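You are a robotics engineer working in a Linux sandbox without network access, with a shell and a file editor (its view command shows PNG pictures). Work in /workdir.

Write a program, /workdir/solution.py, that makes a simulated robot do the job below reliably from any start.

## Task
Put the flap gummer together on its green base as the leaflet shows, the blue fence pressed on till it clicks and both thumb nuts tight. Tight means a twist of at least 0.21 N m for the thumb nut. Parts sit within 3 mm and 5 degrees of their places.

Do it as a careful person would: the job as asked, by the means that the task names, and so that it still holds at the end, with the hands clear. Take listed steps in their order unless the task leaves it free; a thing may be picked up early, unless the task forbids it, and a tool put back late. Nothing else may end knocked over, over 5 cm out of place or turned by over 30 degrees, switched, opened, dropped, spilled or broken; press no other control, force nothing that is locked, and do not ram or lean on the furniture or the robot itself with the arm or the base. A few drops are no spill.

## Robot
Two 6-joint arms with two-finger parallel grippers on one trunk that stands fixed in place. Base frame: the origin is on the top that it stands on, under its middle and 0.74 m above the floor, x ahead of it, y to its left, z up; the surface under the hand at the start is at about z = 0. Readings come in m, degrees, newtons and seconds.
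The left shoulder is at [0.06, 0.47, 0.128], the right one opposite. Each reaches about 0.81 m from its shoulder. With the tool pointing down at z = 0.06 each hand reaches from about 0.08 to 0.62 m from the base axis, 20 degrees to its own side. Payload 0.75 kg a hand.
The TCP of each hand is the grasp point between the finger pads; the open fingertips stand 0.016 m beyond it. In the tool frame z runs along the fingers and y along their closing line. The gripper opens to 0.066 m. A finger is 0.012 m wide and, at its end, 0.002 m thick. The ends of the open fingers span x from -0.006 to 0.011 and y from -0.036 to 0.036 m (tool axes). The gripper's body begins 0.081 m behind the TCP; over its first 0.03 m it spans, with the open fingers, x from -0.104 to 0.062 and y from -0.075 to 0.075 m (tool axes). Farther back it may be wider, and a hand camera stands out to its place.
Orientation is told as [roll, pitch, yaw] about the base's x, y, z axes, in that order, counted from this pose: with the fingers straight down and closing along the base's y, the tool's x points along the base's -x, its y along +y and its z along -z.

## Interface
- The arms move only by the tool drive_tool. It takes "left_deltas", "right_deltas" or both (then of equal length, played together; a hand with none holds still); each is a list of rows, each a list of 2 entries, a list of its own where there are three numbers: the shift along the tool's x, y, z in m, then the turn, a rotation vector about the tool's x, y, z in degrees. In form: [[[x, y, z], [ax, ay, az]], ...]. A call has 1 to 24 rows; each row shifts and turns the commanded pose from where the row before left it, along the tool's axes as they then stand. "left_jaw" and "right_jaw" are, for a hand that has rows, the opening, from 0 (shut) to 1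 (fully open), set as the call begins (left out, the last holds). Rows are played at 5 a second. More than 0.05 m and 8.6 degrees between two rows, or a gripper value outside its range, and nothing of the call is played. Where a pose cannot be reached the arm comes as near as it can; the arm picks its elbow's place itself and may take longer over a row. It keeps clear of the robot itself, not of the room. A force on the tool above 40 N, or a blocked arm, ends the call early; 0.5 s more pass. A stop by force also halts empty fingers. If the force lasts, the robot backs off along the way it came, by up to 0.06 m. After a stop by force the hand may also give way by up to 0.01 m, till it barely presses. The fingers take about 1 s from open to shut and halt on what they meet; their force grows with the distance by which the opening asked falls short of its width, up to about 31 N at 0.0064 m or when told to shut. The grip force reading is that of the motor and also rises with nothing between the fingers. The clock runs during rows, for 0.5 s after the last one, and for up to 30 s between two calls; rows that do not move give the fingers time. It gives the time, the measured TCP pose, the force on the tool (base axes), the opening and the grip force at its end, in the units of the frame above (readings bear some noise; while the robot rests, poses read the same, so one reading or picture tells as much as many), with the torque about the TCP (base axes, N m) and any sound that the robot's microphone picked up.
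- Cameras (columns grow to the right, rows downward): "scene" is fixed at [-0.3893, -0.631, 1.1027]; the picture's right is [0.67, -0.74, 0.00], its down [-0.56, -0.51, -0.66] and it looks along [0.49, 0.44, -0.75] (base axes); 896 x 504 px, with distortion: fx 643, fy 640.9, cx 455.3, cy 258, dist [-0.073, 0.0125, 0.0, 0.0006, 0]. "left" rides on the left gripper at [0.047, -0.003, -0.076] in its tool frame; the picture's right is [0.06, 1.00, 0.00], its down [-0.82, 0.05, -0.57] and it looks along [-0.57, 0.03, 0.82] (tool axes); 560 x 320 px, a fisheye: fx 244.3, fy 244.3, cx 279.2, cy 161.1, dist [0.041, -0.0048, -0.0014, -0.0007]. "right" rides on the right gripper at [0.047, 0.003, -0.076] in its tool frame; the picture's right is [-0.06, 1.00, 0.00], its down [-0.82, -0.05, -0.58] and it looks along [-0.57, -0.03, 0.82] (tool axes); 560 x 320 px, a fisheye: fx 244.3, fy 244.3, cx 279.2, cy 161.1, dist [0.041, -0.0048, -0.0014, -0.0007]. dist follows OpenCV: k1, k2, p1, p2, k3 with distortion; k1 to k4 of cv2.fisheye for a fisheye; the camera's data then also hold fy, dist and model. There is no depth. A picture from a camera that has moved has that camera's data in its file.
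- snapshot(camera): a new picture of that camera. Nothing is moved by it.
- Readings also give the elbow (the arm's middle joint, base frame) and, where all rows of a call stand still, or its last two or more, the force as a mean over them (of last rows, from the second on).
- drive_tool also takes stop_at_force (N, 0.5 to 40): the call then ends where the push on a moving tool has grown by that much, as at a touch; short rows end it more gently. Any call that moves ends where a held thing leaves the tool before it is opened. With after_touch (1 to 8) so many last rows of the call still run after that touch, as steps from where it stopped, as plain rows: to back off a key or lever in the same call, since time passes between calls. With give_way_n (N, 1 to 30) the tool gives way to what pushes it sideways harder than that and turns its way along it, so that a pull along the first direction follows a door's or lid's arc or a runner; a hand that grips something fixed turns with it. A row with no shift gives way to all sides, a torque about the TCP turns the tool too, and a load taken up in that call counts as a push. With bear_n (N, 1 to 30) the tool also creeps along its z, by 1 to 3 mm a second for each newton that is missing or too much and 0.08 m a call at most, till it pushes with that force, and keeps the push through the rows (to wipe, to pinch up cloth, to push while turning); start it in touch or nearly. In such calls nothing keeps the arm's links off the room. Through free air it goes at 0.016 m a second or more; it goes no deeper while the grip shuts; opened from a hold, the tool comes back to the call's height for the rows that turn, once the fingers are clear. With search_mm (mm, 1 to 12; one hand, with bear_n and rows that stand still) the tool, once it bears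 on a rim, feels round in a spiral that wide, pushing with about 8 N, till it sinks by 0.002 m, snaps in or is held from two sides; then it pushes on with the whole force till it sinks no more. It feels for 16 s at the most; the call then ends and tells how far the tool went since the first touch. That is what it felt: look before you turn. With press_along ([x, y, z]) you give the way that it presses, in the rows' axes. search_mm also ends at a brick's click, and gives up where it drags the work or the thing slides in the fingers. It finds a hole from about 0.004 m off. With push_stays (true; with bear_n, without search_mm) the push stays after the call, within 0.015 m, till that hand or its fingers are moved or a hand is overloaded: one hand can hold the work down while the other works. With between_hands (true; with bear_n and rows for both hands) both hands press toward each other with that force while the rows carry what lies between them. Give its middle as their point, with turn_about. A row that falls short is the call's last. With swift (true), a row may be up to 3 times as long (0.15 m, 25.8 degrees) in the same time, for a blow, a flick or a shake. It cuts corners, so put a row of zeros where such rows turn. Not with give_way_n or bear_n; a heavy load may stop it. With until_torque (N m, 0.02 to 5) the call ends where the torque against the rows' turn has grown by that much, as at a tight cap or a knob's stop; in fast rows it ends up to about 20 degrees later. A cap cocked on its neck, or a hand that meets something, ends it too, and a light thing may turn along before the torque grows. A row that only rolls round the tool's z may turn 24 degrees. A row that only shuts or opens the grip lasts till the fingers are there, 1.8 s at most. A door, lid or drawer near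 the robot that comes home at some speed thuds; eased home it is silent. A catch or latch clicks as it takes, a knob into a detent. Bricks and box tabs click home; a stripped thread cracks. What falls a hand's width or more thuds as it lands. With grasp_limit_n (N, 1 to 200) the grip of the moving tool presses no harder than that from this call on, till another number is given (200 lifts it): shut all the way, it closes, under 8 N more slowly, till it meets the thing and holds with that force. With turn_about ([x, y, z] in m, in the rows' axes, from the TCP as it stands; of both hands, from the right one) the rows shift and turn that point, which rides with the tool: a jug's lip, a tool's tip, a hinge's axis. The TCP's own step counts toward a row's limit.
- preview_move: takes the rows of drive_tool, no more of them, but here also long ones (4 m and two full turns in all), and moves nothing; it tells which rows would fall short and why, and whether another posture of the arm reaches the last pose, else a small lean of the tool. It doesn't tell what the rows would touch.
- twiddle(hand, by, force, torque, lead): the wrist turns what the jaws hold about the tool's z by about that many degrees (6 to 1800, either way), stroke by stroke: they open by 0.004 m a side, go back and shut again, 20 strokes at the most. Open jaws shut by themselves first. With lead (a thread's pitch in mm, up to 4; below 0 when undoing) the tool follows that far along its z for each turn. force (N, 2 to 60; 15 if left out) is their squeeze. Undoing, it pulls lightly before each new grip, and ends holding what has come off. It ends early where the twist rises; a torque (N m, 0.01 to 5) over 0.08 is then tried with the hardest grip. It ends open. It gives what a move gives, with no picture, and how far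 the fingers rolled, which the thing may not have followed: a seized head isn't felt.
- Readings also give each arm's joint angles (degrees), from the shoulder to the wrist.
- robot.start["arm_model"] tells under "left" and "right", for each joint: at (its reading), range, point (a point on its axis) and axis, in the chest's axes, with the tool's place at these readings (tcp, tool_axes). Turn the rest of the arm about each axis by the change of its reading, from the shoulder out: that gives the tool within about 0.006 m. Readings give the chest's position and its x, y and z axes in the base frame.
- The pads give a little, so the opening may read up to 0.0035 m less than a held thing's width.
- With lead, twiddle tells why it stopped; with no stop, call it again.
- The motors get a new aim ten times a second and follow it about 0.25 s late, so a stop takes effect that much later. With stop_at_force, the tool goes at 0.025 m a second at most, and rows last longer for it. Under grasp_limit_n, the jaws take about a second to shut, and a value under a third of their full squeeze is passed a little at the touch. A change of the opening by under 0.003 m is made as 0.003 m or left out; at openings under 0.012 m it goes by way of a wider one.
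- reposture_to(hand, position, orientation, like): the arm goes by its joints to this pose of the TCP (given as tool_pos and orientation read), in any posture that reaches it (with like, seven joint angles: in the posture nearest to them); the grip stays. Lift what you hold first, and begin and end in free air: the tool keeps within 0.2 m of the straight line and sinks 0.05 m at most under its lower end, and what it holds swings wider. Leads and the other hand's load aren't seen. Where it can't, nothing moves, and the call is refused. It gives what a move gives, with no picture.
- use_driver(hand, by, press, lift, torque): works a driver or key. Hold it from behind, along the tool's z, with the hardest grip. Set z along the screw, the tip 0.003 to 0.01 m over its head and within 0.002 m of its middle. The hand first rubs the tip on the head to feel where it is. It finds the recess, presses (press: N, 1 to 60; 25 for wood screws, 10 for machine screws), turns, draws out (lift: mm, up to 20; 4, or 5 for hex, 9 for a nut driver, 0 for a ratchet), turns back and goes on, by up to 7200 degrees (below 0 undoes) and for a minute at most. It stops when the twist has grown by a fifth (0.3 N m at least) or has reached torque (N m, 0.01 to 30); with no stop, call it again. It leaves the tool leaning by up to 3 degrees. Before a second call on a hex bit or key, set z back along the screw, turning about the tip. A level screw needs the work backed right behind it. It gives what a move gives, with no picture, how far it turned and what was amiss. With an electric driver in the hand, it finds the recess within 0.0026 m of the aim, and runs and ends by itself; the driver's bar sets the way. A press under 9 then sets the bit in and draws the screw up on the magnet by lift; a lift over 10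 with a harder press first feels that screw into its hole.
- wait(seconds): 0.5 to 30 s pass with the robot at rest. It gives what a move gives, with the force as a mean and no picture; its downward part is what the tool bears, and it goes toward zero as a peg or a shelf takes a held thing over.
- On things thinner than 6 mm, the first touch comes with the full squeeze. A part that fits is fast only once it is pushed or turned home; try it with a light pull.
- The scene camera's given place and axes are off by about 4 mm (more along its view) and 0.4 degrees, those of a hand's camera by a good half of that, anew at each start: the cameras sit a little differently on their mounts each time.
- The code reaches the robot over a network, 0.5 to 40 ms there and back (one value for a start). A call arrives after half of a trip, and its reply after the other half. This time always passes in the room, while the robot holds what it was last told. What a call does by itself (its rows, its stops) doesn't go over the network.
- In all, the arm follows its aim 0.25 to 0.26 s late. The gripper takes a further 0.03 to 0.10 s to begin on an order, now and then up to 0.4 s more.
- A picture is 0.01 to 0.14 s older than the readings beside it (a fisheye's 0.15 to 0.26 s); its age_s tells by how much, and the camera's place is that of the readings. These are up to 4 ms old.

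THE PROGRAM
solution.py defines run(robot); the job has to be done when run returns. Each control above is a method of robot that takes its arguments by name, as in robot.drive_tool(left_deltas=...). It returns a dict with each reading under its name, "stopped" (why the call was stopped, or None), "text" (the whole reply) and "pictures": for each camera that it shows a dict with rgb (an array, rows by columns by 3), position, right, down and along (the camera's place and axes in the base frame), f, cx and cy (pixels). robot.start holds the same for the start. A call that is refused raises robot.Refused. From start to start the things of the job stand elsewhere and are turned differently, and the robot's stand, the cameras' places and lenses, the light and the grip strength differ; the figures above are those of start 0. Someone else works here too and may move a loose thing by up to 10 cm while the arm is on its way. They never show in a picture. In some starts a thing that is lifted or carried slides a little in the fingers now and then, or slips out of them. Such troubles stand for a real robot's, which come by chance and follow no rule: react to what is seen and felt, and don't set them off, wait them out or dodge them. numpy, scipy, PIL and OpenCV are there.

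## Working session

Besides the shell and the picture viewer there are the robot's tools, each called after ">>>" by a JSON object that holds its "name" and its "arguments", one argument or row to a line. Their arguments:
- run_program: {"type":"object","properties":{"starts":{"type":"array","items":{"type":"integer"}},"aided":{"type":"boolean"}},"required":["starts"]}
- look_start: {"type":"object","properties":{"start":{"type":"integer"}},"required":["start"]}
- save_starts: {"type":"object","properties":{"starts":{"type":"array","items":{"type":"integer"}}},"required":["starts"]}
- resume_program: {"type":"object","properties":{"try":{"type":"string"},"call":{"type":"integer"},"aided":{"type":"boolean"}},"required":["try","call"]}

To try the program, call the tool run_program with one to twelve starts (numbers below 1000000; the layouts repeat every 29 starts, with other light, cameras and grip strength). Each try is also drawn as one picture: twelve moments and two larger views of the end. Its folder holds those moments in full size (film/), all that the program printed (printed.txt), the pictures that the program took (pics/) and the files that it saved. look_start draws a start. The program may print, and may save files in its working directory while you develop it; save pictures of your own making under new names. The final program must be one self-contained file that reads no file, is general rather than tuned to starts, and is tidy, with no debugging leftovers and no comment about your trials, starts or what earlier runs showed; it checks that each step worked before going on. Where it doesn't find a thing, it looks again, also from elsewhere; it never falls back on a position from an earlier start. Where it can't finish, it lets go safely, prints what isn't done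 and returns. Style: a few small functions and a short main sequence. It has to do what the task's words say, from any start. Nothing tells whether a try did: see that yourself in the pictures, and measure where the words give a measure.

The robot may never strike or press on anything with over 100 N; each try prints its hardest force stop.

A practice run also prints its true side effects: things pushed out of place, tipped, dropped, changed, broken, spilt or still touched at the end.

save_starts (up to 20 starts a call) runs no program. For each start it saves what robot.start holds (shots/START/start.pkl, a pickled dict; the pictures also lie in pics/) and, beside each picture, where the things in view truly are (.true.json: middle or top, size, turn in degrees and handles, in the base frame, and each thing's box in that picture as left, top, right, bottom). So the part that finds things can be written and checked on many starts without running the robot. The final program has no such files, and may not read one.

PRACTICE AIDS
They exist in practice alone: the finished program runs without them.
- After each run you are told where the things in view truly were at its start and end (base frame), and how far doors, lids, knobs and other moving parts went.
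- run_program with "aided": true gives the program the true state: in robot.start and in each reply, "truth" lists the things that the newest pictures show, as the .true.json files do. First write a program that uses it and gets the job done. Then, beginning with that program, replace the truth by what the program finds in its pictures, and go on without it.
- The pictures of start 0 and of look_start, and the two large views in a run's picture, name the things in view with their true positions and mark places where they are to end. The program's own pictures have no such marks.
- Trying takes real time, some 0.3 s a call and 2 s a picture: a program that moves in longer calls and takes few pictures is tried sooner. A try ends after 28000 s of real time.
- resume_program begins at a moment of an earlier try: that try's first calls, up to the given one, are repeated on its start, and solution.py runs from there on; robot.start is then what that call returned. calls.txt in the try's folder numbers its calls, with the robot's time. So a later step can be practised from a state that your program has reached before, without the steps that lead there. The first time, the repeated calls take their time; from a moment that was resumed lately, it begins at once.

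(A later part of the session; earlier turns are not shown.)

```bash
cd /workdir && cat src/d_arm.py src/e_room.py
```

```text
# ---------------------------------------------------------------- arms

STILL = [[0, 0, 0], [0, 0, 0]]
LIMITS = {'left': np.array([[-75.7, -40, 20, -85, 15, -168], [64.7, 79, 160, 85, 123, 168]]) * DEG,
          'right': np.array([[-64.7, -40, 20, -85, 15, -168], [75.7, 79, 160, 85, 123, 168]]) * DEG}
LEVERS = np.array([0.45, 0.45, 0.3, 0.2, 0.2, 0.14])


def hand_balls():
    """Balls that fill the shut hand, with some room to spare round its body: x, y, z, radius and the finger's side."""
    balls = [(x, y, -84, 19, 0) for x in (-7, 7) for y in np.linspace(-63, 63, 8)]
    balls += [(x, y, -101, 18, 0) for x in (-68, -83, -98) for y in (-11, 11)]
    balls += [(52, 0, -82, 15, 0), (40, 0, -98, 22, 0), (-5, 0, -114, 42, 0), (-85, 0, -122, 36, 0)]
    balls += [(0, 0, z, 42, 0) for z in (-150, -185, -220)]
    for z in (14.5, 11, 6, 0, -8, -18, -30, -43, -58):
        t = min((16 - z) / 61, 1.1)
        r = max(0.4 + 11 * t, 1.2)
        balls += [(x, s * (4 * t + r), z, r, s) for x in np.linspace(r - 4 - 16 * t, 10 + 16 * t - r, 3) for s in BOTH]
    return np.array(balls) * [MM, MM, MM, MM, 1]


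HAND = hand_balls()


def about(axis, angles):
    """Rotation matrices about the y (1) or z (2) axis."""
    R = np.zeros(np.shape(angles) + (3, 3))
    i, j = (axis + 1) % 3, (axis + 2) % 3
    R[..., axis, axis] = 1
    R[..., i, i] = R[..., j, j] = np.cos(angles)
    R[..., j, i] = np.sin(angles)
    R[..., i, j] = -R[..., j, i]
    return R


class Linkage:
    """An arm's geometry. Its six angles: swivel, upper arm from upright, elbow, forearm roll, wrist, hand roll."""

    def __init__(self, start, side):
        model = start['arm_model'][side]
        chain = np.array([model['point'][1], model['point'][3], model['point'][5], model['tcp']])
        self.shoulder = chain[0] + start['chest position']
        self.upper, self.fore, self.hand = norm(np.diff(chain, axis=0), axis=1)

    def joints(self, q):
        """Elbow, wrist and the forearm's axes."""
        swivel = about(2, q[..., 0])
        forearm = swivel @ about(1, q[..., 1] + q[..., 2])
        elbow = self.shoulder + self.upper * (swivel @ about(1, q[..., 1]))[..., 2]
        return elbow, elbow + self.fore * forearm[..., 2], forearm

    def forward(self, q):
        _, wrist, forearm = self.joints(q)
        T = np.tile(np.eye(4), q.shape[:-1] + (1, 1))
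        T[..., :3, :3] = forearm @ about(2, q[..., 3]) @ about(1, q[..., 4]) @ about(2, q[..., 5])
        T[..., :3, 3] = wrist + self.hand * T[..., :3, 2]
        return T

    def inverse(self, T):
        """Angles for tool poses; out of reach, the elbow comes out straight."""
        x, y, z = np.moveaxis(T[..., :3, 3] - self.hand * T[..., :3, 2] - self.shoulder, -1, 0)
        a, b = self.upper, self.fore
        elbow = np.arccos(np.clip((x * x + y * y + z * z - a * a - b * b) / (2 * a * b), -1, 1))
        upper = np.arctan2(np.hypot(x, y), z) - np.arctan2(b * np.sin(elbow), a + b * np.cos(elbow))
        swivel = np.arctan2(y, x)
        M = (about(2, swivel) @ about(1, upper + elbow)).swapaxes(-1, -2) @ T[..., :3, :3]
        return np.stack([swivel, upper, elbow, np.arctan2(M[..., 1, 2], M[..., 0, 2]),
                         np.arccos(np.clip(M[..., 2, 2], -1, 1)), np.arctan2(M[..., 2, 1], -M[..., 2, 0])], -1)

    def clearance(self, q, width, things, load=np.zeros((0, 3)), most=0.04):
        """The least gap to some things in each posture, for the arm and the points of a load in its hand."""
        tool, (elbow, wrist, _) = self.forward(q), self.joints(q)
        hand = np.vstack([HAND, np.pad(load, ((0, 0), (0, 2)))])
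        local = hand[:, :3] + np.multiply.outer(width, np.outer(hand[:, 4], [0, 0.5, 0]))
        corner = self.shoulder + (about(2, q[:, 0]) @ about(1, q[:, 1] - 0.2))[..., 2] * 0.3
        links = [corner, *(elbow + (wrist - elbow) * t for t in np.linspace(0, 0.85, 6))]
        balls = np.concatenate([local @ tool[:, :3, :3].swapaxes(1, 2) + tool[:, None, :3, 3], np.stack(links, 1)], 1)
        return clearance(balls, np.r_[hand[:, 3], [0.055] * len(links)], things, most)


def camera_pose(picture):
    u, _, v = np.linalg.svd(np.array([picture['right'], picture['down'], picture['along']]).T)
    T = pose(picture['position'])
    T[:3, :3] = u @ v
    return T


class Arm(Linkage):
    """One arm. The motors' angles are in read; q and tool are what they truly stand for."""

    def __init__(self, robot, side):
        super().__init__(robot.start, side)
        self.robot, self.side = robot, side
        self.offsets, self.sightings, self.postures, self.setbacks = np.zeros(7), [], [], []
        self.take(robot.start)
        self.command, self.adrift, self.learned = self.read, True, np.zeros((2, 6))
        self.part = self.held = self.grip = self.span = None
        self.sounds, self.haven = [], self.q
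        picture = robot.start['pictures'][side]
        self.mount = inv(self.tool) @ camera_pose(picture)
        view = View(picture, self.mount)
        fingers = fit_pose(view, [(finger_shape(self.width), np.eye(4))], spread(3, 0.12))
        self.mount = inv(fingers.pose) @ self.mount
        self.window = View(picture, self.mount, [(finger_shape(self.width), np.eye(4))])
        self.openness = np.minimum(cv2.distanceTransform(np.pad(self.window.clear, 1).astype(np.uint8), cv2.DIST_L2, 3) / 25, 1)

    def take(self, reply):
        turn = Rotation.from_euler('xyz', reply[self.side + '_orientation'], degrees=True).as_rotvec()
        self.read = self.inverse(pose(reply[self.side + '_tool_pos'], turn) @ DOWN)
        self.push, self.twist = reply[self.side + '_contact_force'][2], reply[self.side + '_wrist_torque'][2]
        self.width, self.reply = reply[self.side + '_width'], reply

    def error(self, q, offsets=None):
        """How far the joints are from their readings: a constant part, and a sag that grows with the reach."""
        offsets = self.offsets if offsets is None else offsets
        error = q * 0 + offsets[:6]
        error[..., 1] += offsets[6] * (np.sin(q[..., 1]) - 0.4)
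        return error

    @property
    def q(self):
        return self.read + self.error(self.read)

    @property
    def tool(self):
        return self.forward(self.q)

    def room(self, q):
        """How far each joint is from the end of its range."""
        read, (low, high) = q - self.error(q), LIMITS[self.side]
        return np.minimum(read - low, high - read)

    def allows(self, q):
        return self.room(q).min(-1) > 0

    def setback(self, what):
        """A trouble for which the present posture may be to blame, so that others are preferred from now on."""
        self.setbacks.append(self.q)
        return Trouble(what)

    def call(self, control, **arguments):
        """Use one of the robot's controls; gives why it stopped short, if it did."""
        try:
            self.take(getattr(self.robot, control)(**arguments))
        except self.robot.Refused as refusal:
            raise Trouble(f'{control} was refused: {refusal}')
        self.sounds.append(self.reply.get('heard') or '')
        return self.reply['stopped'] or next((text for name, text in self.reply.items() if 'out of reach' in name), None)

    def drive(self, rows, **options):
        why = self.call('drive_tool', **{self.side + '_deltas': rows}, **options)
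        if why or 'bear_n' in options:
            self.reset()
        return why

    def reset(self):
        """Set the motors' aim anew to where the arm stands: a stop or a search leaves it at some unknown place."""
        down = np.clip((self.inverse(raised(self.tool, -2 * MM)) - self.q) / (0.05 * DEG), -1, 1)
        self.command, self.adrift = self.read + self.lead(self.q, down * np.clip(0.3 + self.push / 10, 0, 1)), True
        aim = self.forward(self.command)
        turn = Rotation.from_matrix((aim @ DOWN)[:3, :3]).as_euler('xyz', degrees=True)
        with suppress(Trouble):
            self.adrift = bool(self.call('reposture_to', hand=self.side, position=aim[:3, 3].tolist(),
                                         orientation=turn.tolist(), like=self.reply[self.side + '_joint angles']))

    def heard(self, sound):
        return any(sound in text for text in self.sounds)

    def rows(self, aims):
        """Rows for drive_tool that lead the motors by the joints through some angles."""
        path = [self.command]
        for aim in aims:
            line = self.forward(np.linspace(path[-1], aim, 21))
            d = vector(inv(line[:-1]) @ line[1:]) * 20
            count = max(norm(d[:, :3], axis=1).max() / 0.042, norm(d[:, 3:], axis=1).max() / (8.2 * DEG))
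            path += list(np.linspace(path[-1], aim, int(count) + 2)[1:])
        poses = self.forward(np.array(path))
        return [[d[:3].tolist(), (d[3:] / DEG).tolist()] for d in (vector(inv(a) @ b) for a, b in zip(poses, poses[1:]))]

    def play(self, aims=(), hold=0, jaw=None, **options):
        """Aim the motors at these angles in turn, then stand for some rows."""
        rows = self.rows(aims) + [STILL] * hold
        if jaw is not None:
            options[self.side + '_jaw'] = float(min(jaw / 0.066, 1))
        for first in range(0, len(rows), 24):
            if why := self.drive(rows[first:first + 24], **options):
                raise (Trouble if 'held thing' in why else self.setback)(f'the {self.side} arm stopped: {why}')
        self.command = aims[-1] if len(aims) else self.command
        if abs(self.command - self.read).max() > 6 * DEG:
            self.reset()
            raise self.setback(f'the {self.side} arm did not get where it was sent')

    def lead(self, q, way):
        """How far a motor's aim has to be ahead of its joint: against the load, and against friction on its way."""
        upper, fore = np.sin(q[..., 1, None]), np.sin(q[..., 1, None] + q[..., 2, None])
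        load = [0, 0.49, 0.12, 0, 0, 0] - upper * [0, 0.95, 0, 0, 0, 0] - fore * [0, 1.08, 0.77, 0, 0, 0]
        friction = [0.24, 0.4, 0.48, 0.12, 0.17, 0.28] + abs(upper) * [0, 0.53, 0, 0, 0, 0]
        return load * DEG + self.learned[0] + way * np.maximum(friction * DEG + self.learned[1], 0)

    def steer(self, postures, learn=False, **options):
        """Take the joints through some postures; in free air, learn from how short of the last one they end."""
        q = np.vstack([self.q, *postures])
        way = np.clip(np.diff(q, axis=0) * len(postures) / (0.05 * DEG), -1, 1)
        self.play(q[1:] - self.error(q[1:]) + self.lead(q[1:], way), **options)
        short = np.clip(q[-1] - self.q, -0.4 * DEG, 0.4 * DEG)
        if learn and not self.adrift:
            self.learned = np.clip(self.learned + 0.15 * np.array([short, short * way[-1]]), -0.5 * DEG, 0.5 * DEG)

    def glide(self, T, pace=8 * MM, learn=True, **options):
        """Go gently and straight to a pose."""
        d = vector(inv(self.tool) @ T)
        count = int(max(norm(d[:3]), norm(d[3:]) * 0.15) / pace) + 1
        q = self.inverse(np.array([self.tool @ step(d * k) for k in np.linspace(0, 1, count + 1)]))
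        if (self.room(q[-1]) < np.array([-0.6, -2, -7, -20, -2, -6]) * DEG).any() or abs(np.diff(q, axis=0)).max() > 1:
            raise self.setback(f'the {self.side} arm does not reach')
        self.steer(q[1:], learn, **options)

    def trim(self, goal, held, tolerance):
        """Turn the wrist's joints, which move finest, till a dip would bring a held frame to a goal."""
        for _ in range(5):
            q, change = self.q, np.zeros(6)
            for _ in range(2):
                frames = self.forward(q + change + np.eye(7, 6, -1) * 1e-4) @ held
                misses = vector(inv(goal) @ frames)[:, [0, 1, 2, 5]] * [1, 1, 1, 0.06]
                slopes = (misses[1:] - misses[0]).T / 1e-4 * [0, 1, 0, 1, 1, 1]
                change -= np.linalg.solve(slopes.T @ slopes + np.eye(6) * 1e-4, slopes.T @ misses[0])
            change[1] = 0
            say('      trim', (change / DEG).round(2), (slopes @ change / MM).round(1))  # dev
            if norm((slopes @ change)[[0, 1, 3]]) < tolerance:
                break
            self.steer([q + np.clip(change, -2 * DEG, 2 * DEG)], learn=True, hold=1)

    def dip(self, depth, learn=False):
        """Lower the hand by the upper arm alone, which adds no error to the side."""
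        turn = depth / norm(self.tool[:2, 3] - self.shoulder[:2]) * np.eye(6)[1]
        self.steer(np.linspace(self.q, self.q + turn, int(abs(depth) / (4 * MM)) + 2)[1:], learn)

    def roll(self, angle, pace, **options):
        """Roll the hand to an angle, pace degrees a row; gives why it stopped short, if it did."""
        turn = (angle - self.command[5]) / DEG
        count = int(abs(turn) / pace) + 1
        self.command = np.r_[self.command[:5], angle]
        return self.drive([[[0, 0, 0], [0, 0, turn / count]]] * count + [STILL], **options)

    def bear(self, force, rows, **options):
        """Press straight down, going as far as that takes it."""
        below = self.inverse(raised(self.tool, -0.02))
        way = unit(apply(inv(self.forward(self.read)), self.forward(below - self.error(below))[:3, 3]))
        self.drive([STILL] * rows, bear_n=force, press_along=way.tolist(), **options)
        say('      bear', force, options, brief(self.reply, self.side), 'ADRIFT' * self.adrift)  # dev

    def look(self):
        picture = self.robot.snapshot(camera=self.side)['pictures'][self.side]
        return View(picture, self.tool @ self.mount, [(finger_shape(self.width), self.tool)])

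    def note(self, view, fit):
        """Keep a sighting of the base, in place of any from much the same posture."""
        slopes = vector(inv(fit.pose) @ self.forward(self.q + np.eye(6) * 1e-4) @ inv(self.tool) @ fit.pose).T / 1e-4
        noise = inv(fit.information + np.eye(6) * 100) + slopes @ slopes.T * (0.2 * DEG) ** 2 + np.eye(6) * 1e-7
        self.sightings = [s for s in self.sightings if abs(s[0] - self.read).max() > 0.1]
        self.sightings.append((self.read, inv(self.tool) @ fit.pose, inv(np.linalg.cholesky(noise))))

    def misses(self, offsets, base):
        """How badly offsets and a pose of the base explain the sightings, in standard deviations."""
        prior = offsets / np.array([1.5, 1.5, 1.5, 2.5, 2.5, 2.5, 1]) / DEG
        if not self.sightings:
            return prior
        read, seen, weight = map(np.array, zip(*self.sightings))
        misses = np.einsum('nij,nj->ni', weight, vector(inv(self.forward(read + self.error(read, offsets)) @ seen) @ base))
        return np.r_[prior, (misses / (1 + (misses ** 2).sum(1, keepdims=True) / 30) ** 0.25).ravel()]


def calibrate(arms, base):
    """Fit both arms' joint offsets and the base's place to all sightings of the base; gives that place."""
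    def misses(x):
        return np.concatenate([arm.misses(own, flat(x[0], x[1], 0, x[2])) for arm, own in zip(arms, x[3:].reshape(2, -1))])

    x = least_squares(misses, np.r_[base[:2, 3], heading(base), arms[0].offsets, arms[1].offsets], x_scale=0.01, max_nfev=10).x
    arms[0].offsets, arms[1].offsets = x[3:].reshape(2, -1)
    return flat(x[0], x[1], 0, x[2])


# ---------------------------------------------------------------- the room

STAND = Shape(box(0, 100, -212, 212, 0, 305, 'white'))


def upright(height, T, pad):
    return Thing(Shape(slab(1, 1, 0, height, 'black')), T, pad)


def level_at(height):
    return Thing(Shape(slab(4000, 4000, -1000, 0, 'table')), flat(z=height))


class Room:
    """A chart of where the table is bare, and the walls, leaflets and parts of the robot that stand on it."""

    CELL = 5 * MM

    def __init__(self, arms):
        self.cells = np.stack(np.meshgrid(np.arange(-0.15, 0.95, self.CELL), np.arange(-0.9, 1.0, self.CELL), 0), -1)[:, :, 0]
        self.sum, self.weight = np.zeros((2, *self.cells.shape[:2]))
        self.known = self.sum > 0
        self.robot = [upright(20, flat(), 0.054), upright(70, flat(), 0.042), upright(500, flat(z=0.095) @ tilted(lean=-19), 0.03)]
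        self.robot += [upright(26, flat(*arm.shoulder[:2]), 0.12) for arm in arms]
        self.span = abs(arms[0].shoulder[1]) + 0.105

    def chart(self, view):
        pixels = view.project(self.cells).astype(np.float32)
        distance = norm(self.cells - view.pose[:3, 3], axis=-1)
        weight = cv2.remap(view.clear, pixels, None, cv2.INTER_NEAREST) * (distance < view.range + 0.1) / distance ** 8
        self.sum += weight * cv2.remap(likeness(cv2.GaussianBlur(view.image, (0, 0), 1), 'table'), pixels, None, cv2.INTER_LINEAR)
        self.weight += weight
        self.bare = cv2.morphologyEx((self.sum > 0.62 * self.weight).astype(np.uint8), cv2.MORPH_OPEN, np.ones((2, 2))) > 0
        self.erase([])
        x, y, _ = self.cells[self.free > 0.02].T
        self.corner = np.array([max(x.max(), 0.6), max(y.max(), self.span - 0.02)]) + 0.02
        walls = Shape(box(0, 1000, -3000, 1000, -1000, 2000, 'table'), box(-3000, 1000, 0, 1000, -1000, 2000, 'table'))
        self.leaflets = self.find_leaflets()
        self.things = [*self.robot, Thing(walls, flat(*self.corner)), *self.leaflets]

    def erase(self, things):
        """Take things that are known by themselves off the chart, with their shadows."""
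        self.known |= clearance(self.cells[:, :, None] + 0.01 * UP, 0, things) < 0.02
        self.free = cv2.distanceTransform((self.bare | self.known).astype(np.uint8), cv2.DIST_L2, 5) * self.CELL

    def find_leaflets(self):
        """Leaflets lean back toward the wall from a long straight edge with bare table before it and at its ends."""
        layer = cv2.GaussianBlur(np.where(self.weight > 0, self.bare - 0.5, 0), (0, 0), 1.5)
        probes = [(layer, x, y, weight / 27) for y in np.linspace(-0.19, 0.19, 9)
                  for x, weight in ((-0.01, 1), (0.01, -1), (0.06, -0.5), (0.12, -0.5))]
        probes += [(layer, 0.015, s * y, weight / 9) for s in BOTH for y, weight in ((0.222, 1), (0.198, -1))]
        best, turn = match_probes(probes, np.arange(-10, 10.1) * DEG, self.CELL)
        best *= abs(self.corner[0] - 0.22 - self.cells[..., 0]) < 0.11
        peaks = (best >= cv2.dilate(best, np.ones((81, 41)))) & (best > 0.4)
        return [Thing(STAND, flat(*at, yaw) @ tilted(lean=26)) for at, yaw in zip(self.cells[peaks], turn[peaks])]

    def room_at(self, points):
        """How far these points are from anything but bare table."""
        j, i, _ = np.moveaxis(((points - self.cells[0, 0]) / self.CELL).round().astype(int), -1, 0)
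        return self.free[np.clip(i, 0, self.free.shape[0] - 1), np.clip(j, 0, self.free.shape[1] - 1)]
```

```bash
cd /workdir && cat src/f_bench.py
```

```text
# ---------------------------------------------------------------- the bench

class Part(Thing):
    """A part of the kit. Unless it was found at the start it is a stray one, which may have fallen over."""

    def __init__(self, kind, T):
        super().__init__(kind.shape, T)
        self.kind, self.seat, self.stray = kind, None, True

    @property
    def middle(self):
        return self.pose[:3, 3]


class Bench:
    """The arms, and all that is known of what lies around them."""

    def __init__(self, robot):
        self.robot, self.random = robot, np.random.default_rng(0)
        self.arms = [Arm(robot, side) for side in ('left', 'right')]
        self.room, self.base, self.parts, self.headroom, self.busy = Room(self.arms), None, [], 0.16, None
        self.lost = {}
        picture = robot.start['pictures']['scene']
        self.scene = View(picture, camera_pose(picture))
        self.room.chart(self.scene)

    def loose(self, kind=None):
        return [part for part in self.parts if not part.seat and kind in (None, part.kind.upright)]

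    def filled(self, seat):
        return any(part.seat is seat for part in self.parts)

    def forget(self, part):
        self.parts.remove(part)
        self.lost[part.kind.upright] = part.middle * [1, 1, 0]

    def built(self, base=None, but=None):
        """The base and what sits on it, as shapes and poses; not the pan once it lies in the roller's shade."""
        base, seats = self.base if base is None else base, [seat for seat in LEAFLET if self.filled(seat) and seat is not but]
        shaded = any(seat.kind is GUMMER for seat in seats)
        return [(BASE.shape, base), *((seat.kind.shape, base @ seat.pose) for seat in seats[shaded:])]

    def boards(self):
        """The tops of the boards that are in place."""
        return [self.base @ raised(seat.pose, seat.kind.face[2]) for seat in LEAFLET if seat.kind in (FEED, DELIVERY) and self.filled(seat)]

    def lying(self, but=None):
        held = [arm.part for arm in self.arms]
        return [part for part in self.loose() if part is not but and part not in held]

    def bodies(self, near, but=None):
        """Shapes and poses that may hide what lies at a point."""
        bodies = self.built() + [(part.shape, part.pose) for part in self.lying(but)]
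        return [(shape, T) for shape, T in bodies if norm(T[:2, 3] - near[:2]) < 0.13 + norm(shape.high[:2])]

    def obstacles(self, but=None, floor=-4 * MM):
        built = [] if self.base is None else [Thing(*body) for body in self.built()]
        return [level_at(floor), *self.room.things, *built, *self.lying(but)]

    def waypoints(self, arm, goal, count=400):
        """Random postures about the straight way to a goal."""
        tools = arm.forward(arm.q + self.random.uniform(-0.4, 1.4, (count, 1)).clip(0, 1) * (goal - arm.q))
        tools[:, :2, 3] += (arm.shoulder[:2] - tools[:, :2, 3]) * self.random.uniform(-0.1, 0.35, (count, 1))
        tools[:, 2, 3] += self.random.uniform(-0.08, 0.18, count)
        q = arm.inverse(tools)
        return q[arm.allows(q)]

    def hazard(self, arm, postures):
        """How bad it would be to lose a part in these postures: it is best carried low, and not over the work."""
        tools = arm.forward(postures)[..., :3, 3]
        return 15 * np.maximum(tools[..., 2] - 0.09, 0) + np.clip(8 - 50 * norm((tools - self.base[:3, 3])[..., :2], axis=-1), 0, 3)

    def route(self, arm, goal, width):
        """Postures that lead to a goal by a short way that keeps well clear of everything."""
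        things, load = self.obstacles(floor=self.headroom), apply(arm.held, arm.part.shape.dots) if arm.part else np.zeros((0, 3))
        nodes = self.waypoints(arm, goal)
        nodes = np.vstack([arm.q, goal, nodes[arm.clearance(nodes, width, things, load) > 0.022][:70]])
        length = norm((nodes[:, None] - nodes) * LEVERS, axis=-1) + 1e-3
        cost, gaps = length + 0.05, {}
        if arm.part:
            cost *= 1 + self.hazard(arm, np.linspace(nodes[:, None], nodes, 7)).mean(0)
        while True:
            before, path = dijkstra(cost, indices=1, return_predecessors=True)[1], [0]
            while path[-1] != 1:
                path.append(before[path[-1]])
            legs = list(zip(path, path[1:]))
            if all(leg in gaps for leg in legs):
                break
            for i, j in set(legs) - set(gaps):
                gap = arm.clearance(np.linspace(nodes[i], nodes[j], int(length[i, j] / 0.015) + 3), width, things, load)
                gaps[i, j] = gaps[j, i] = gap
                cost[i, j] = cost[j, i] = cost[i, j] * (1 + 20 * np.mean((np.maximum(0.03 - gap, 0) / 0.02) ** 3))
        gap = np.concatenate([gaps[leg] for leg in legs])
        if gap.min() < min(0, gap[0] - 5 * MM):
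            raise Trouble(f'no clear way for the {arm.side} arm')
        return nodes[path[1:]]

    def travel(self, arm, goal, jaw=None):
        """Take an arm to a posture, with the other one out of the way."""
        self.park(self.arms[arm is self.arms[0]])
        self.swing(arm, goal, jaw)

    def swing(self, arm, goal, jaw=None):
        arm.reset()
        arm.steer(self.route(arm, goal, max(arm.width, jaw or 0)), jaw=jaw, hold=1)
        arm.haven = goal

    def park(self, arm):
        if abs(arm.tool[1, 3]) < 0.37 or arm.tool[2, 3] < 0.2:
            goal = arm.inverse(flat(0.33, 0.87 * arm.shoulder[1], 0.25) @ DOWN)
            self.swing(arm, np.r_[goal[:5], np.clip(arm.q[5], -1, 1)])

    def outlooks(self, arm):
        """Postures high over the table with the hand pointing down."""
        swivels = np.sign(arm.shoulder[1]) * np.arange(-73, 18, 15) * DEG
        tools = [flat(*arm.shoulder[:2], 0.23, swivel) @ flat(reach, yaw=roll * DEG) @ DOWN
                 for swivel in swivels for reach in (0.26, 0.34, 0.42) for roll in range(-160, 161, 40)]
        q = arm.inverse(np.array(tools))
        q = q[arm.allows(q)]
        return q[arm.clearance(q, 0.066, self.obstacles()) > 0.03]

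    def look_over(self, points, wanted, arms=None):
        """Look from a new posture that shows much of some points. Gives the arm, its view and how well each shows."""
        choices = []
        for arm in arms or self.arms:
            q = self.outlooks(arm)
            local = (points - arm.forward(q)[:, None, :3, 3]) @ arm.forward(q)[:, :3, :3]
            pixels = arm.window.project(local).astype(np.float32)
            shown = cv2.remap(arm.openness, pixels, None, cv2.INTER_NEAREST)
            shown *= np.minimum(0.37 / norm(local - arm.mount[:3, 3], axis=-1), 1) ** 5
            gain = shown @ wanted / (1 + 0.5 * norm((q - arm.q) * LEVERS, axis=1))
            for earlier in arm.postures:
                gain *= 1 - 0.8 * np.exp(-(norm((q - earlier) * LEVERS, axis=1) / 0.15) ** 2)
            best = gain.argmax()
            choices.append((gain[best] * (1.0 if arm is self.busy else 0.7), arm, q[best], shown[best]))
        _, arm, q, shown = max(choices, key=lambda choice: choice[0])
        self.busy, arm.postures = arm, [*arm.postures[-15:], q]
        self.travel(arm, q, jaw=0.066)
        return arm, arm.look(), shown

    def patch(self, middle, reach):
        """Points on the table within reach of a point and of an arm."""
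        cells = self.room.cells[::7, ::7].reshape(-1, 3)
        reached = np.any([norm(cells[:, :2] - arm.shoulder[:2], axis=1) < 0.66 for arm in self.arms], axis=0)
        cells = cells[reached & (norm(cells[:, :2] - middle[:2], axis=1) < reach) & (cells[:, 0] > -0.05)]
        return cells[clearance(cells[:, None], 0, self.room.things) > 0]


# ---------------------------------------------------------------- finding things

def fit_base(bench, view, T, doubt, around=()):
    """Fit the base near the pose T, with those parts on it that have no play."""
    bodies, around = [(BASE.shape, T)], list(around)
    for part in bench.parts:
        if part.seat:
            (around if part.kind in (PAN, GUMMER, RUBBER, NUT) else bodies).append((part.shape, T @ part.seat.pose))
    fit = fit_pose(view, bodies, doubt, around, coarse=False)
    for _ in range(2):
        if fit.share < 0.72:
            again = fit_pose(view, [(shape, fit.pose @ inv(T) @ at) for shape, at in bodies], doubt, around)
            fit = max(fit, again, key=lambda fit: fit.share)
    return fit


def find_base(bench):
    """Find the base, and from several views of it learn how far each arm's joints are from their readings."""
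    guesses = spot(bench.scene, BASE, np.array([0.3, 0, 0]), 0.4)
    aim = guesses[0][1] if guesses else None
    for arm in bench.arms:
        for _ in range(12):
            points = bench.patch(np.array([0.3, 0.0]), 0.3) if aim is None else apply(aim, BASE.shape.dots[::10])
            _, view, _ = bench.look_over(points, np.ones(len(points)), [arm])
            for _, T in spot(view, BASE, points.mean(0) * [1, 1, 0], 0.3, 1):
                fit = fit_base(bench, view, T, spread(9, 2.5))
                fit = fit_pose(view, [(BASE.shape, fit.pose)], spread(4, 1), coarse=False)
                if fit.share > 0.6 and fit.count > 150:
                    arm.note(view, fit)
                    aim = bench.base = calibrate(bench.arms, fit.pose)
            if len(arm.sightings) >= 4:
                break
        else:
            raise Trouble(f'the {arm.side} hand does not see the green base')


def level(kind, T):
    """The pose T without the tilt that a part at rest cannot have."""
    return flat(*T[:3, 3], heading(T)) @ pose(turn=(0, -np.arcsin(T[2, 0]) * kind.rolls, 0))


def recognise(bench, view, kind, T, but=None):
    """Fit a part that was spotted at T, no lower than the table; the fit's quality is 0 unless it is convincing."""
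    around = bench.bodies(T[:3, 3], but)
    if kind.rolls:
        fit = fit_either_way(view, kind, T, around, 4, 14, 7)
        fit = fit_part(view, kind, level(kind, fit.pose), around, 2, 6, 4)
    else:
        fit = fit_either_way(view, kind, T, around, 4 + 4 * (kind is REST), 3, 0.7)
    eye, middle = view.pose[:3, 3], fit.pose[:3, 3]
    fit.pose = pose((eye - middle) * max(kind.rise - middle[2], 0) / (eye[2] - middle[2])) @ fit.pose
    convincing = fit.share > 0.62 and fit.colour > 0.25 and fit.ends > 0.15
    if convincing and kind.upright is FEED:
        pins = max(marked(view, FEED, flat(*fit.pose[:3, 3], heading(fit.pose) + turn), around) for turn in (0, np.pi))
        convincing = pins > 0.2 if kind is FEED else pins < -0.25 and norm(eye - middle) < 0.39
    fit.quality = fit.share * fit.colour ** 0.5 * min(fit.count / 60, 1) ** 0.5 * convincing
    return fit


def claimed(bench, kind, T):
    """Whether a known part of the same colour lies at this place."""
    known = [Thing(part.shape, bench.base @ part.seat.pose) if part.seat else part
             for part in bench.parts if part.kind.colour == kind.colour]
    return clearance(T[None, None, :3, 3] + UP * (kind.face[2] / 2 - kind.rise), 0, known)[0] < 6 * MM


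def missing(bench, kind):
    return kind.count - sum(part.kind.upright is kind for part in bench.parts)


def candidates(bench, views, kind, middle, reach):
    """Parts of a kind that seem to lie within reach of a point, each with how clearly it shows."""
    rollers, tried = [(part.shape, part.pose) for part in bench.lying() if part.kind.rolls], []
    spots = [(score, view, T) for view in views for score, T in spot(view, kind, middle, reach, covers=rollers)]
    for score, view, T in ranked(spots):
        fresh = sum(norm(T[:2, 3] - at) < 0.02 for at in tried) < 3 and not claimed(bench, kind, T)
        if fresh and len(tried) < 6 + 4 * missing(bench, kind.upright):
            tried.append(T[:2, 3])
            fit = recognise(bench, view, kind, T)
            if fit.quality * score > 0.2:
                yield fit.quality, score, Part(kind, level(kind, fit.pose))


def survey(bench):
    """Look over all the table around the base, chart it and find the parts."""
    views, middle = [], bench.base[:3, 3]
    points = bench.patch(middle, 0.58)
    unseen = np.ones(len(points))
    while unseen.mean() > 0.05 and len(views) < 24:
        _, view, shown = bench.look_over(points, unseen)
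        unseen *= 1 - 0.9 * shown
        views.append(view)
        bench.room.chart(view)
        unseen *= clearance(points[:, None], 0, bench.room.things) > 0
    for kind in KINDS:
        for _, part in ranked((quality * score, part) for quality, score, part in candidates(bench, views, kind, middle, 0.6)):
            if missing(bench, kind) and not claimed(bench, kind, part.pose):
                bench.parts.append(part)
    for part in bench.parts:
        part.stray = False
    bench.room.erase([Thing(BASE.shape, bench.base), *bench.parts])
    bench.headroom = 0.035


def borne_out(bench, part):
    """Whether a part that seems to lie somewhere also shows there from another side."""
    dots = apply(part.pose, part.shape.dots)
    _, view, _ = bench.look_over(dots, np.ones(len(dots)))
    fit = recognise(bench, view, part.kind, part.pose)
    say('   borne out %.2f' % fit.quality, inv(part.pose) @ fit.pose)  # dev
    return fit.quality > 0


def unexplained(bench, view, kind, points):
    """Which of some points a view shows where nothing known has a kind's colour, and how much they have that colour."""
    fixed = [(thing.shape, thing.pose) for thing in bench.room.things]
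    depth, which, colour, _ = view.trace(view.rays(view.grid(2)).reshape(-1, 3), fixed + bench.bodies(points.mean(0)))
    image, pixels = cv2.GaussianBlur(view.image, (0, 0), 1), view.project(points)
    like, expected = (np.maximum(likeness(rgb, kind.colour), likeness(rgb / 0.7, kind.colour)) for rgb in (image, colour[:, :3]))
    depth[(which >= 0) & ((which < len(fixed)) | (expected > 0.5))] = 0
    u, v = pixels.clip(0, view.size - 1).astype(int).T
    in_front = norm(points - view.pose[:3, 3], axis=1) < depth.reshape(view.size[1] // 2, -1)[v // 2, u // 2]
    seen = view.inside(pixels) * view.clear[v, u] * in_front
    return seen, seen * (like - 0.5 * likeness(image, 'table') - 0.3)[v, u]


def settle(bench, views, kind, T, shift, turn):
    """Fit a part, given by the pose of its middle, to one view after another. Gives how well it shows, and that pose."""
    qualities, around, origin = [], bench.bodies(T[:3, 3]), pose(-kind.shape.middle)
    for view in views:
        fit = fit_pose(view, [(kind.shape, T @ origin)], seen_from(origin, spread(shift, turn)), around)
        qualities.append(fit.share * min(fit.count / 50, 1) * colour_match(view, kind, fit.pose, around) ** 0.15)
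        T = fit.pose @ inv(origin) if fit.share > 0.5 else T
    return np.mean(qualities), T


def find_askew(bench, views, kind, near, cell=5 * MM):
    """Find a part at any tilt and height round a point: where all views show its colour, try it turned every way."""
    grid = np.mgrid[-36:37, -36:37, :28]
    points, body = near + cell * grid.reshape(3, -1).T, bench.random.uniform(-0.5, 0.5, (120, 3)) * kind.shape.size
    seen, like = np.array([unexplained(bench, view, kind, points) for view in views]).swapaxes(0, 1)
    filled = (like.sum(0) / (seen.sum(0) + 2) * (clearance(points[:, None], 0, bench.room.things) > 0)).reshape(grid.shape[1:])
    odds = gaussian_filter(filled, 1.5).ravel() * np.exp(-(norm((points - near)[:, :2], axis=1) / 0.25) ** 2)
    if odds.max() < 0.05:
        return None
    odds = np.maximum(odds - odds.max() / 2, 0) * (norm(points - points[odds.argmax()], axis=1) < 0.6 * kind.shape.size.max())
    shown = like.clip(0) @ odds
    views, guesses = [views[k] for k in np.argsort(-shown)[:3] if shown[k] > 0.3 * shown.max()], []
    for turn in Rotation.from_quat(bench.random.normal(size=(300, 4))):
        at = bench.random.choice(points, 100, p=odds / odds.sum())
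        scores = map_coordinates(filled, (at[:, None] + turn.apply(body) - points[0]).T / cell, order=1, cval=-0.3).mean(0)
        guesses.append((scores.max(), pose(at[scores.argmax()], turn.as_rotvec())))
    guesses = [settle(bench, views[:2], kind, T, 5, 10) for _, T in ranked(guesses)[:90]]
    guesses = [settle(bench, views[::-1], kind, T @ tilted(roll), 3, 4) for _, T in ranked(guesses)[:6] for roll in (0, 180)]
    quality, T = max(guesses, key=lambda guess: guess[0] + 0.04 * guess[1][2, 2])
    say('   askew %.2f' % quality, len(views), T)  # dev
    bench.last = quality, T, views  # dev
    if quality > 0.68 and len(views) > 1:
        return Part(*Askew.at(kind, T @ pose(-kind.shape.middle)))


def search(bench, kind, near):
    """Look for a missing part in ever wider circles round a point: on the table, the base or its boards, or else askew."""
    shelves, views = [(apply(bench.base, UP * BASE.face[2]), 0.11), *((top[:3, 3], 0.07) for top in bench.boards())], []
    for reach in (0.13, 0.3, 0.6):
        points = bench.patch(near, reach)
        unseen = np.ones(len(points))
        for _ in range(4 + int(40 * reach ** 2)):
            _, view, shown = bench.look_over(points, unseen)
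            unseen, views = unseen * (1 - 0.7 * shown), [*views, view]
            found = [(quality * score ** 0.3, part) for area in [(near, reach + 0.05), *shelves] for lying in kind.attitudes
                     for quality, score, part in candidates(bench, [view], lying, *area)]
            for _, part in ranked(found)[:2]:
                say('   seems', kind.attitudes.index(part.kind), '%.2f' % _, part.pose)  # dev
                if borne_out(bench, part):
                    return bench.parts.append(part)
        if reach < 0.6 and not kind.rolls and (part := find_askew(bench, views, kind, near)):
            return bench.parts.append(part)
```

```bash
cd /workdir && cat src/g_plan.py
```

```text
# ---------------------------------------------------------------- planning

LIFT = 0.06


def ease(arm, tools, rise, opening, things):
    """How easily the arm holds each of some poses and goes straight up from it: 0 at best, -inf if it cannot."""
    heights = np.linspace(0, rise, int(rise / 0.035) + 2)
    q = arm.inverse(np.stack([raised(tools, height) for height in heights], -3))
    room = arm.room(q).min(-2) / DEG
    able = (room.min(-1) > 0) & (np.ptp(q[..., 5], axis=-1) < 1)
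    q, opening = q[able], np.broadcast_to(opening, able.shape)[able]
    gap = np.full(len(q), 5 * MM)
    for first in range(0, len(q), 1000):
        batch = slice(first, first + 1000)
        gap[batch] = np.min([arm.clearance(postures, opening[batch], things, most=5 * MM) for postures in q[batch].swapaxes(0, 1)], 0)
    strain = (np.maximum([2.5, 0, 25, 0, 4, 18] - room[able], 0) / [1.2, 1, 12, 1, 3, 15]).sum(1)
    failed = sum(norm((q - posture) * LEVERS, axis=-1).min(1) < 0.05 for posture in arm.setbacks)
    score = np.full(able.shape, -np.inf)
    score[able] = np.where(gap > 0, -(3.5 - gap / MM * 0.7) ** 2 - strain ** 2 - 10 * failed, -np.inf)
    return score


def opening(width):
    return np.minimum(width + 18 * MM, 66 * MM)


def picking(arm, kind, poses, things, grips=slice(None), turns=slice(None)):
    """Ease of picking a part up from each pose, with each turn of its symmetry and each grip."""
    poses = poses + np.maximum(kind.rise - poses[:, 2:3, 3:], 0) * (flat(z=1) - np.eye(4))
    tools = poses[:, None, None] @ kind.turns[turns, None] @ kind.grips[grips]
    return ease(arm, tools, LIFT, opening(kind.widths[grips]), things) + kind.turn_merit[turns, None]


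def putting(arm, kind, poses, rise, things, grips=slice(None)):
    """Ease of putting a part down at each pose with each grip."""
    return ease(arm, poses[:, None] @ kind.grips[grips], rise, kind.widths[grips] + 8 * MM, things)


class Move:
    """Which arm carries a part, by which turn and grip, and to where: a seat, or else a pose on the table.

    With rake, the tool's pose behind the part, the part is not gripped but pushed there.
    """

    def __init__(self, score, arm=None, part=None, turn=0, grip=0, goal=None, seat=None, rake=None):
        self.score, self.arm, self.part, self.turn, self.grip = score, arm, part, turn, grip
        self.goal, self.seat, self.rake = goal, seat, rake


def best_of(moves):
    return max([Move(-np.inf), *moves], key=lambda move: move.score)


def scatter(bench, kind, points):
    """Poses of a part that stands at each point, turned at random, and its dots."""
    poses = np.array([flat(*at, bench.random.uniform(-np.pi, np.pi)) for at in points + UP * kind.rise])
    return poses, kind.shape.dots @ poses[:, :3, :3].swapaxes(1, 2) + poses[:, None, :3, 3]


def free_spots(bench, kind, things, aside):
    """Poses at which a part can lie, and how good each is: on bare table or, for a moment, on a board of the gummer."""
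    cells = bench.patch(bench.base[:3, 3], 0.5)
    cells = cells[bench.room.room_at(cells) > 0.02]
    odds = 0.15 + np.exp(-(cells[:, 1] / 0.12) ** 2)
    at = bench.random.choice(cells, 1500, p=odds / odds.sum()) + bench.random.uniform(-0.018, 0.018, (1500, 3)) * [1, 1, 0]
    poses, dots = scatter(bench, kind, at)
    gap = np.minimum(bench.room.room_at(dots).min(1), clearance(dots, 0, things[1:]) - 5 * MM)
    spots, scores = [poses[gap > 0.01]], [-((0.03 - gap[gap > 0.01].clip(max=0.03)) / 0.012) ** 2]
    for top in [] if aside else bench.boards():
        poses, dots = scatter(bench, kind, apply(top, bench.random.uniform(-1, 1, (150, 3)) * [0.03, 0.004, 0]))
        fits = (abs(apply(inv(top), dots)[..., 1]).max(1) < 0.022) & (clearance(dots + 5 * MM * UP, 0, things) > 4 * MM)
        spots, scores = [*spots, poses[fits]], [*scores, np.full(fits.sum(), -3)]
    return np.concatenate(spots), np.concatenate(scores)


def to_come(bench, kind):
    """What will stand on the base by the time the last part of a kind is needed."""
    last = max(index for index, seat in enumerate(LEAFLET) if seat.kind is kind.upright)
    return [Thing(BASE.shape, bench.base), *(Thing(seat.kind.shape, bench.base @ seat.pose) for seat in LEAFLET[:last])]


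def relay(bench, part, things, spots, onward, choices=12):
    """The best move of a part to one of some poses on the table, given how good each of them is."""
    kind, best, moves = part.kind, np.argsort(-onward)[:250], []
    for arm in bench.arms:
        picks = picking(arm, kind, part.pose[None], things)[0] + kind.merit
        grips = np.argsort(-picks.max(0))[:choices]
        totals = putting(arm, kind, spots[best], LIFT, things, grips) + picks.max(0)[grips] + onward[best, None]
        at, grip = np.unravel_index(totals.argmax(), totals.shape)
        moves.append(Move(totals.max(), arm, part, picks[:, grips[grip]].argmax(), grips[grip], spots[best[at]]))
    return best_of(moves)


def set_right(bench, part, things):
    """The best move that lets a tipped part fall right side up or nearer to that, or else takes it to another place."""
    spots, scores = free_spots(bench, part.kind.upright, things, True)
    righted = spots @ bench.random.choice(part.kind.rightings, len(spots))
    return best_of([relay(bench, part, things, righted, scores - 2, 36), relay(bench, part, things, spots, scores - 22)])


def plan(bench, part, seat, things, direct=True):
    """The best next move of a part toward its seat: straight there, or by way of a free spot on the table."""
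    kind, moves, last = part.kind, [], {}
    if kind is not seat.kind:
        return set_right(bench, part, things)
    seats = bench.base @ seat.pose @ (kind.turns if kind is NUT else kind.turns[:1])
    for arm in bench.arms:
        first = picking(arm, kind, part.pose[None], things, kind.seating)[0] + kind.merit[kind.seating]
        last[arm] = putting(arm, kind, seats, seat.hover, things, kind.seating) - 15 * (arm.side == seat.shun)
        totals = first[:, None] + last[arm]
        turn, at, grip = np.unravel_index(totals.argmax(), totals.shape)
        moves += direct * [Move(totals.max(), arm, part, turn, kind.seating[grip], seats[at], seat)]
        last[arm] = last[arm].max(0) + kind.merit[kind.seating]
    if best_of(moves).score > max(scores.max() for scores in last.values()) - 5:
        return best_of(moves)
    spots, onward = free_spots(bench, kind, things, not direct)
    fixed = [thing for thing in things if not isinstance(thing, Part)] + ([] if direct else to_come(bench, kind))
    ahead = [np.full(len(spots), -60)]
    for arm, scores in last.items():
        grips = np.argsort(-scores)[:8 if kind is not NUT else 1]
        again = picking(arm, kind, spots, fixed, kind.seating[grips], slice(kind.symmetry))
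        ahead.append((again.max(1) + scores[grips]).max(1))
    onward = onward + np.max(ahead, axis=0) - 3 - 2 * norm(spots[:, :2, 3] - bench.base[:2, 3], axis=1)
    return best_of([*moves, relay(bench, part, things, spots, onward)])


def handiness(bench, kind, T, things):
    """How easily a part at T can be picked up, by the best grip of either hand."""
    return max((picking(arm, kind, T[None], things) + kind.merit).max() for arm in bench.arms)


def raking(bench, part):
    """The moves that rake a part over the table with the fingertips, the ways that it neither tips nor rolls."""
    kind, things, width = part.kind, bench.obstacles(part), 0.7 * part.kind.face[1]
    size = np.ptp(kind.shape.boxes[0], axis=0)
    gaps, leans, yaws = np.array([(gap, lean, yaw) for gap in (11, 19, 30) for lean in LEANS for yaw in (0, 180)]).T
    for side in [side for side in range(4) if size[side % 2] > 1.4 * size[2]]:
        frame = flat(*part.middle[:2], part.middle[2] - kind.rise, heading(part.pose) + side * np.pi / 2)
        tools = frame @ np.array([grip_pose(x, 2, 0, 0, lean, yaw) for x, lean, yaw in zip(-size[side % 2] / 2 / MM - gaps, leans, yaws)])
        for way in (0.06, 0.1):
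            shift = pose(frame[:3, 0] * way)
            swept = apply(part.pose, kind.shape.dots) + np.linspace(0.2, 1, 5)[:, None, None] * shift[:3, 3]
            if clearance(swept, 0, things[1:]).min() > 0 and bench.room.room_at(swept).min() > 0:
                onward = handiness(bench, kind, shift @ part.pose, things) - 12 - 30 * way - gaps / 10 - (leans / 30) ** 2
                for arm in bench.arms:
                    scores = onward + ease(arm, tools, LIFT, width, [*things, part]) + ease(arm, shift @ tools, LIFT, width, things)
                    yield Move(scores.max(), arm, part, goal=shift @ part.pose, rake=tools[scores.argmax()])


def hemmed_in(bench, part):
    """Whether a part would be much harder to take once the parts before it are built up."""
    things = bench.obstacles(part)
    return handiness(bench, part.kind, part.pose, things + to_come(bench, part.kind)) < handiness(bench, part.kind, part.pose, things) - 6


def lying_on(bench, thing):
    """The loose parts that lie on a thing, or reach well over it."""
    above = Thing(Shape(slab(*thing.shape.size[:2] / MM, -100, 200, 'white')), thing.pose @ flat(*thing.shape.middle[:2]))
    return [part for part in bench.lying(thing) if part.kind is not REST and part.middle[2] > thing.pose[2, 3] + 5 * MM
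            and clearance(apply(part.pose, part.shape.dots * [1, 0.3, 1])[None], 0, [above])[0] < -2 * MM]


def set_aside(bench, part):
    """The best move that takes a part out of the way, or else what lies on it."""
    part = [*lying_on(bench, part), part][0]
    return plan(bench, part, next(seat for seat in LEAFLET if seat.kind is part.kind.upright), bench.obstacles(part), direct=False)


def next_move(bench, seat):
    """What to carry next so as to fill a seat: a part for it, or one that is in the way."""
    on_base = lying_on(bench, Thing(BASE.shape, bench.base))
    parts = [part for part in on_base if part.kind.upright is seat.kind] or bench.loose(seat.kind)
    if not parts:
        raise Trouble(f'no {seat.kind.name} is to be seen')
    best = best_of(plan(bench, part, seat, bench.obstacles(part)) for part in parts)
    part = best.part or parts[0]
    near = [other for other in bench.loose() if other.kind is not REST and norm(other.middle - bench.base[:3, 3]) < 0.28]
    hemmed = [other for other in near if seat is LEAFLET[0] and hemmed_in(bench, other)]
    for other in on_base + hemmed + lying_on(bench, part):
        move = set_aside(bench, other)
        if move.part and (other is not part or part.kind is PAN):
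            return move
    if best.score < -20:
        for other in sorted(bench.lying(part), key=lambda other: norm(other.middle - part.middle))[:3]:
            things = [thing for thing in bench.obstacles(part) if thing is not other]
            if other.kind is not REST and plan(bench, part, seat, things).score > best.score + 10:
                move = set_aside(bench, other)
                if move.part:
                    return move
    return best if best.score > -25 else best_of([best, *raking(bench, part)])
```

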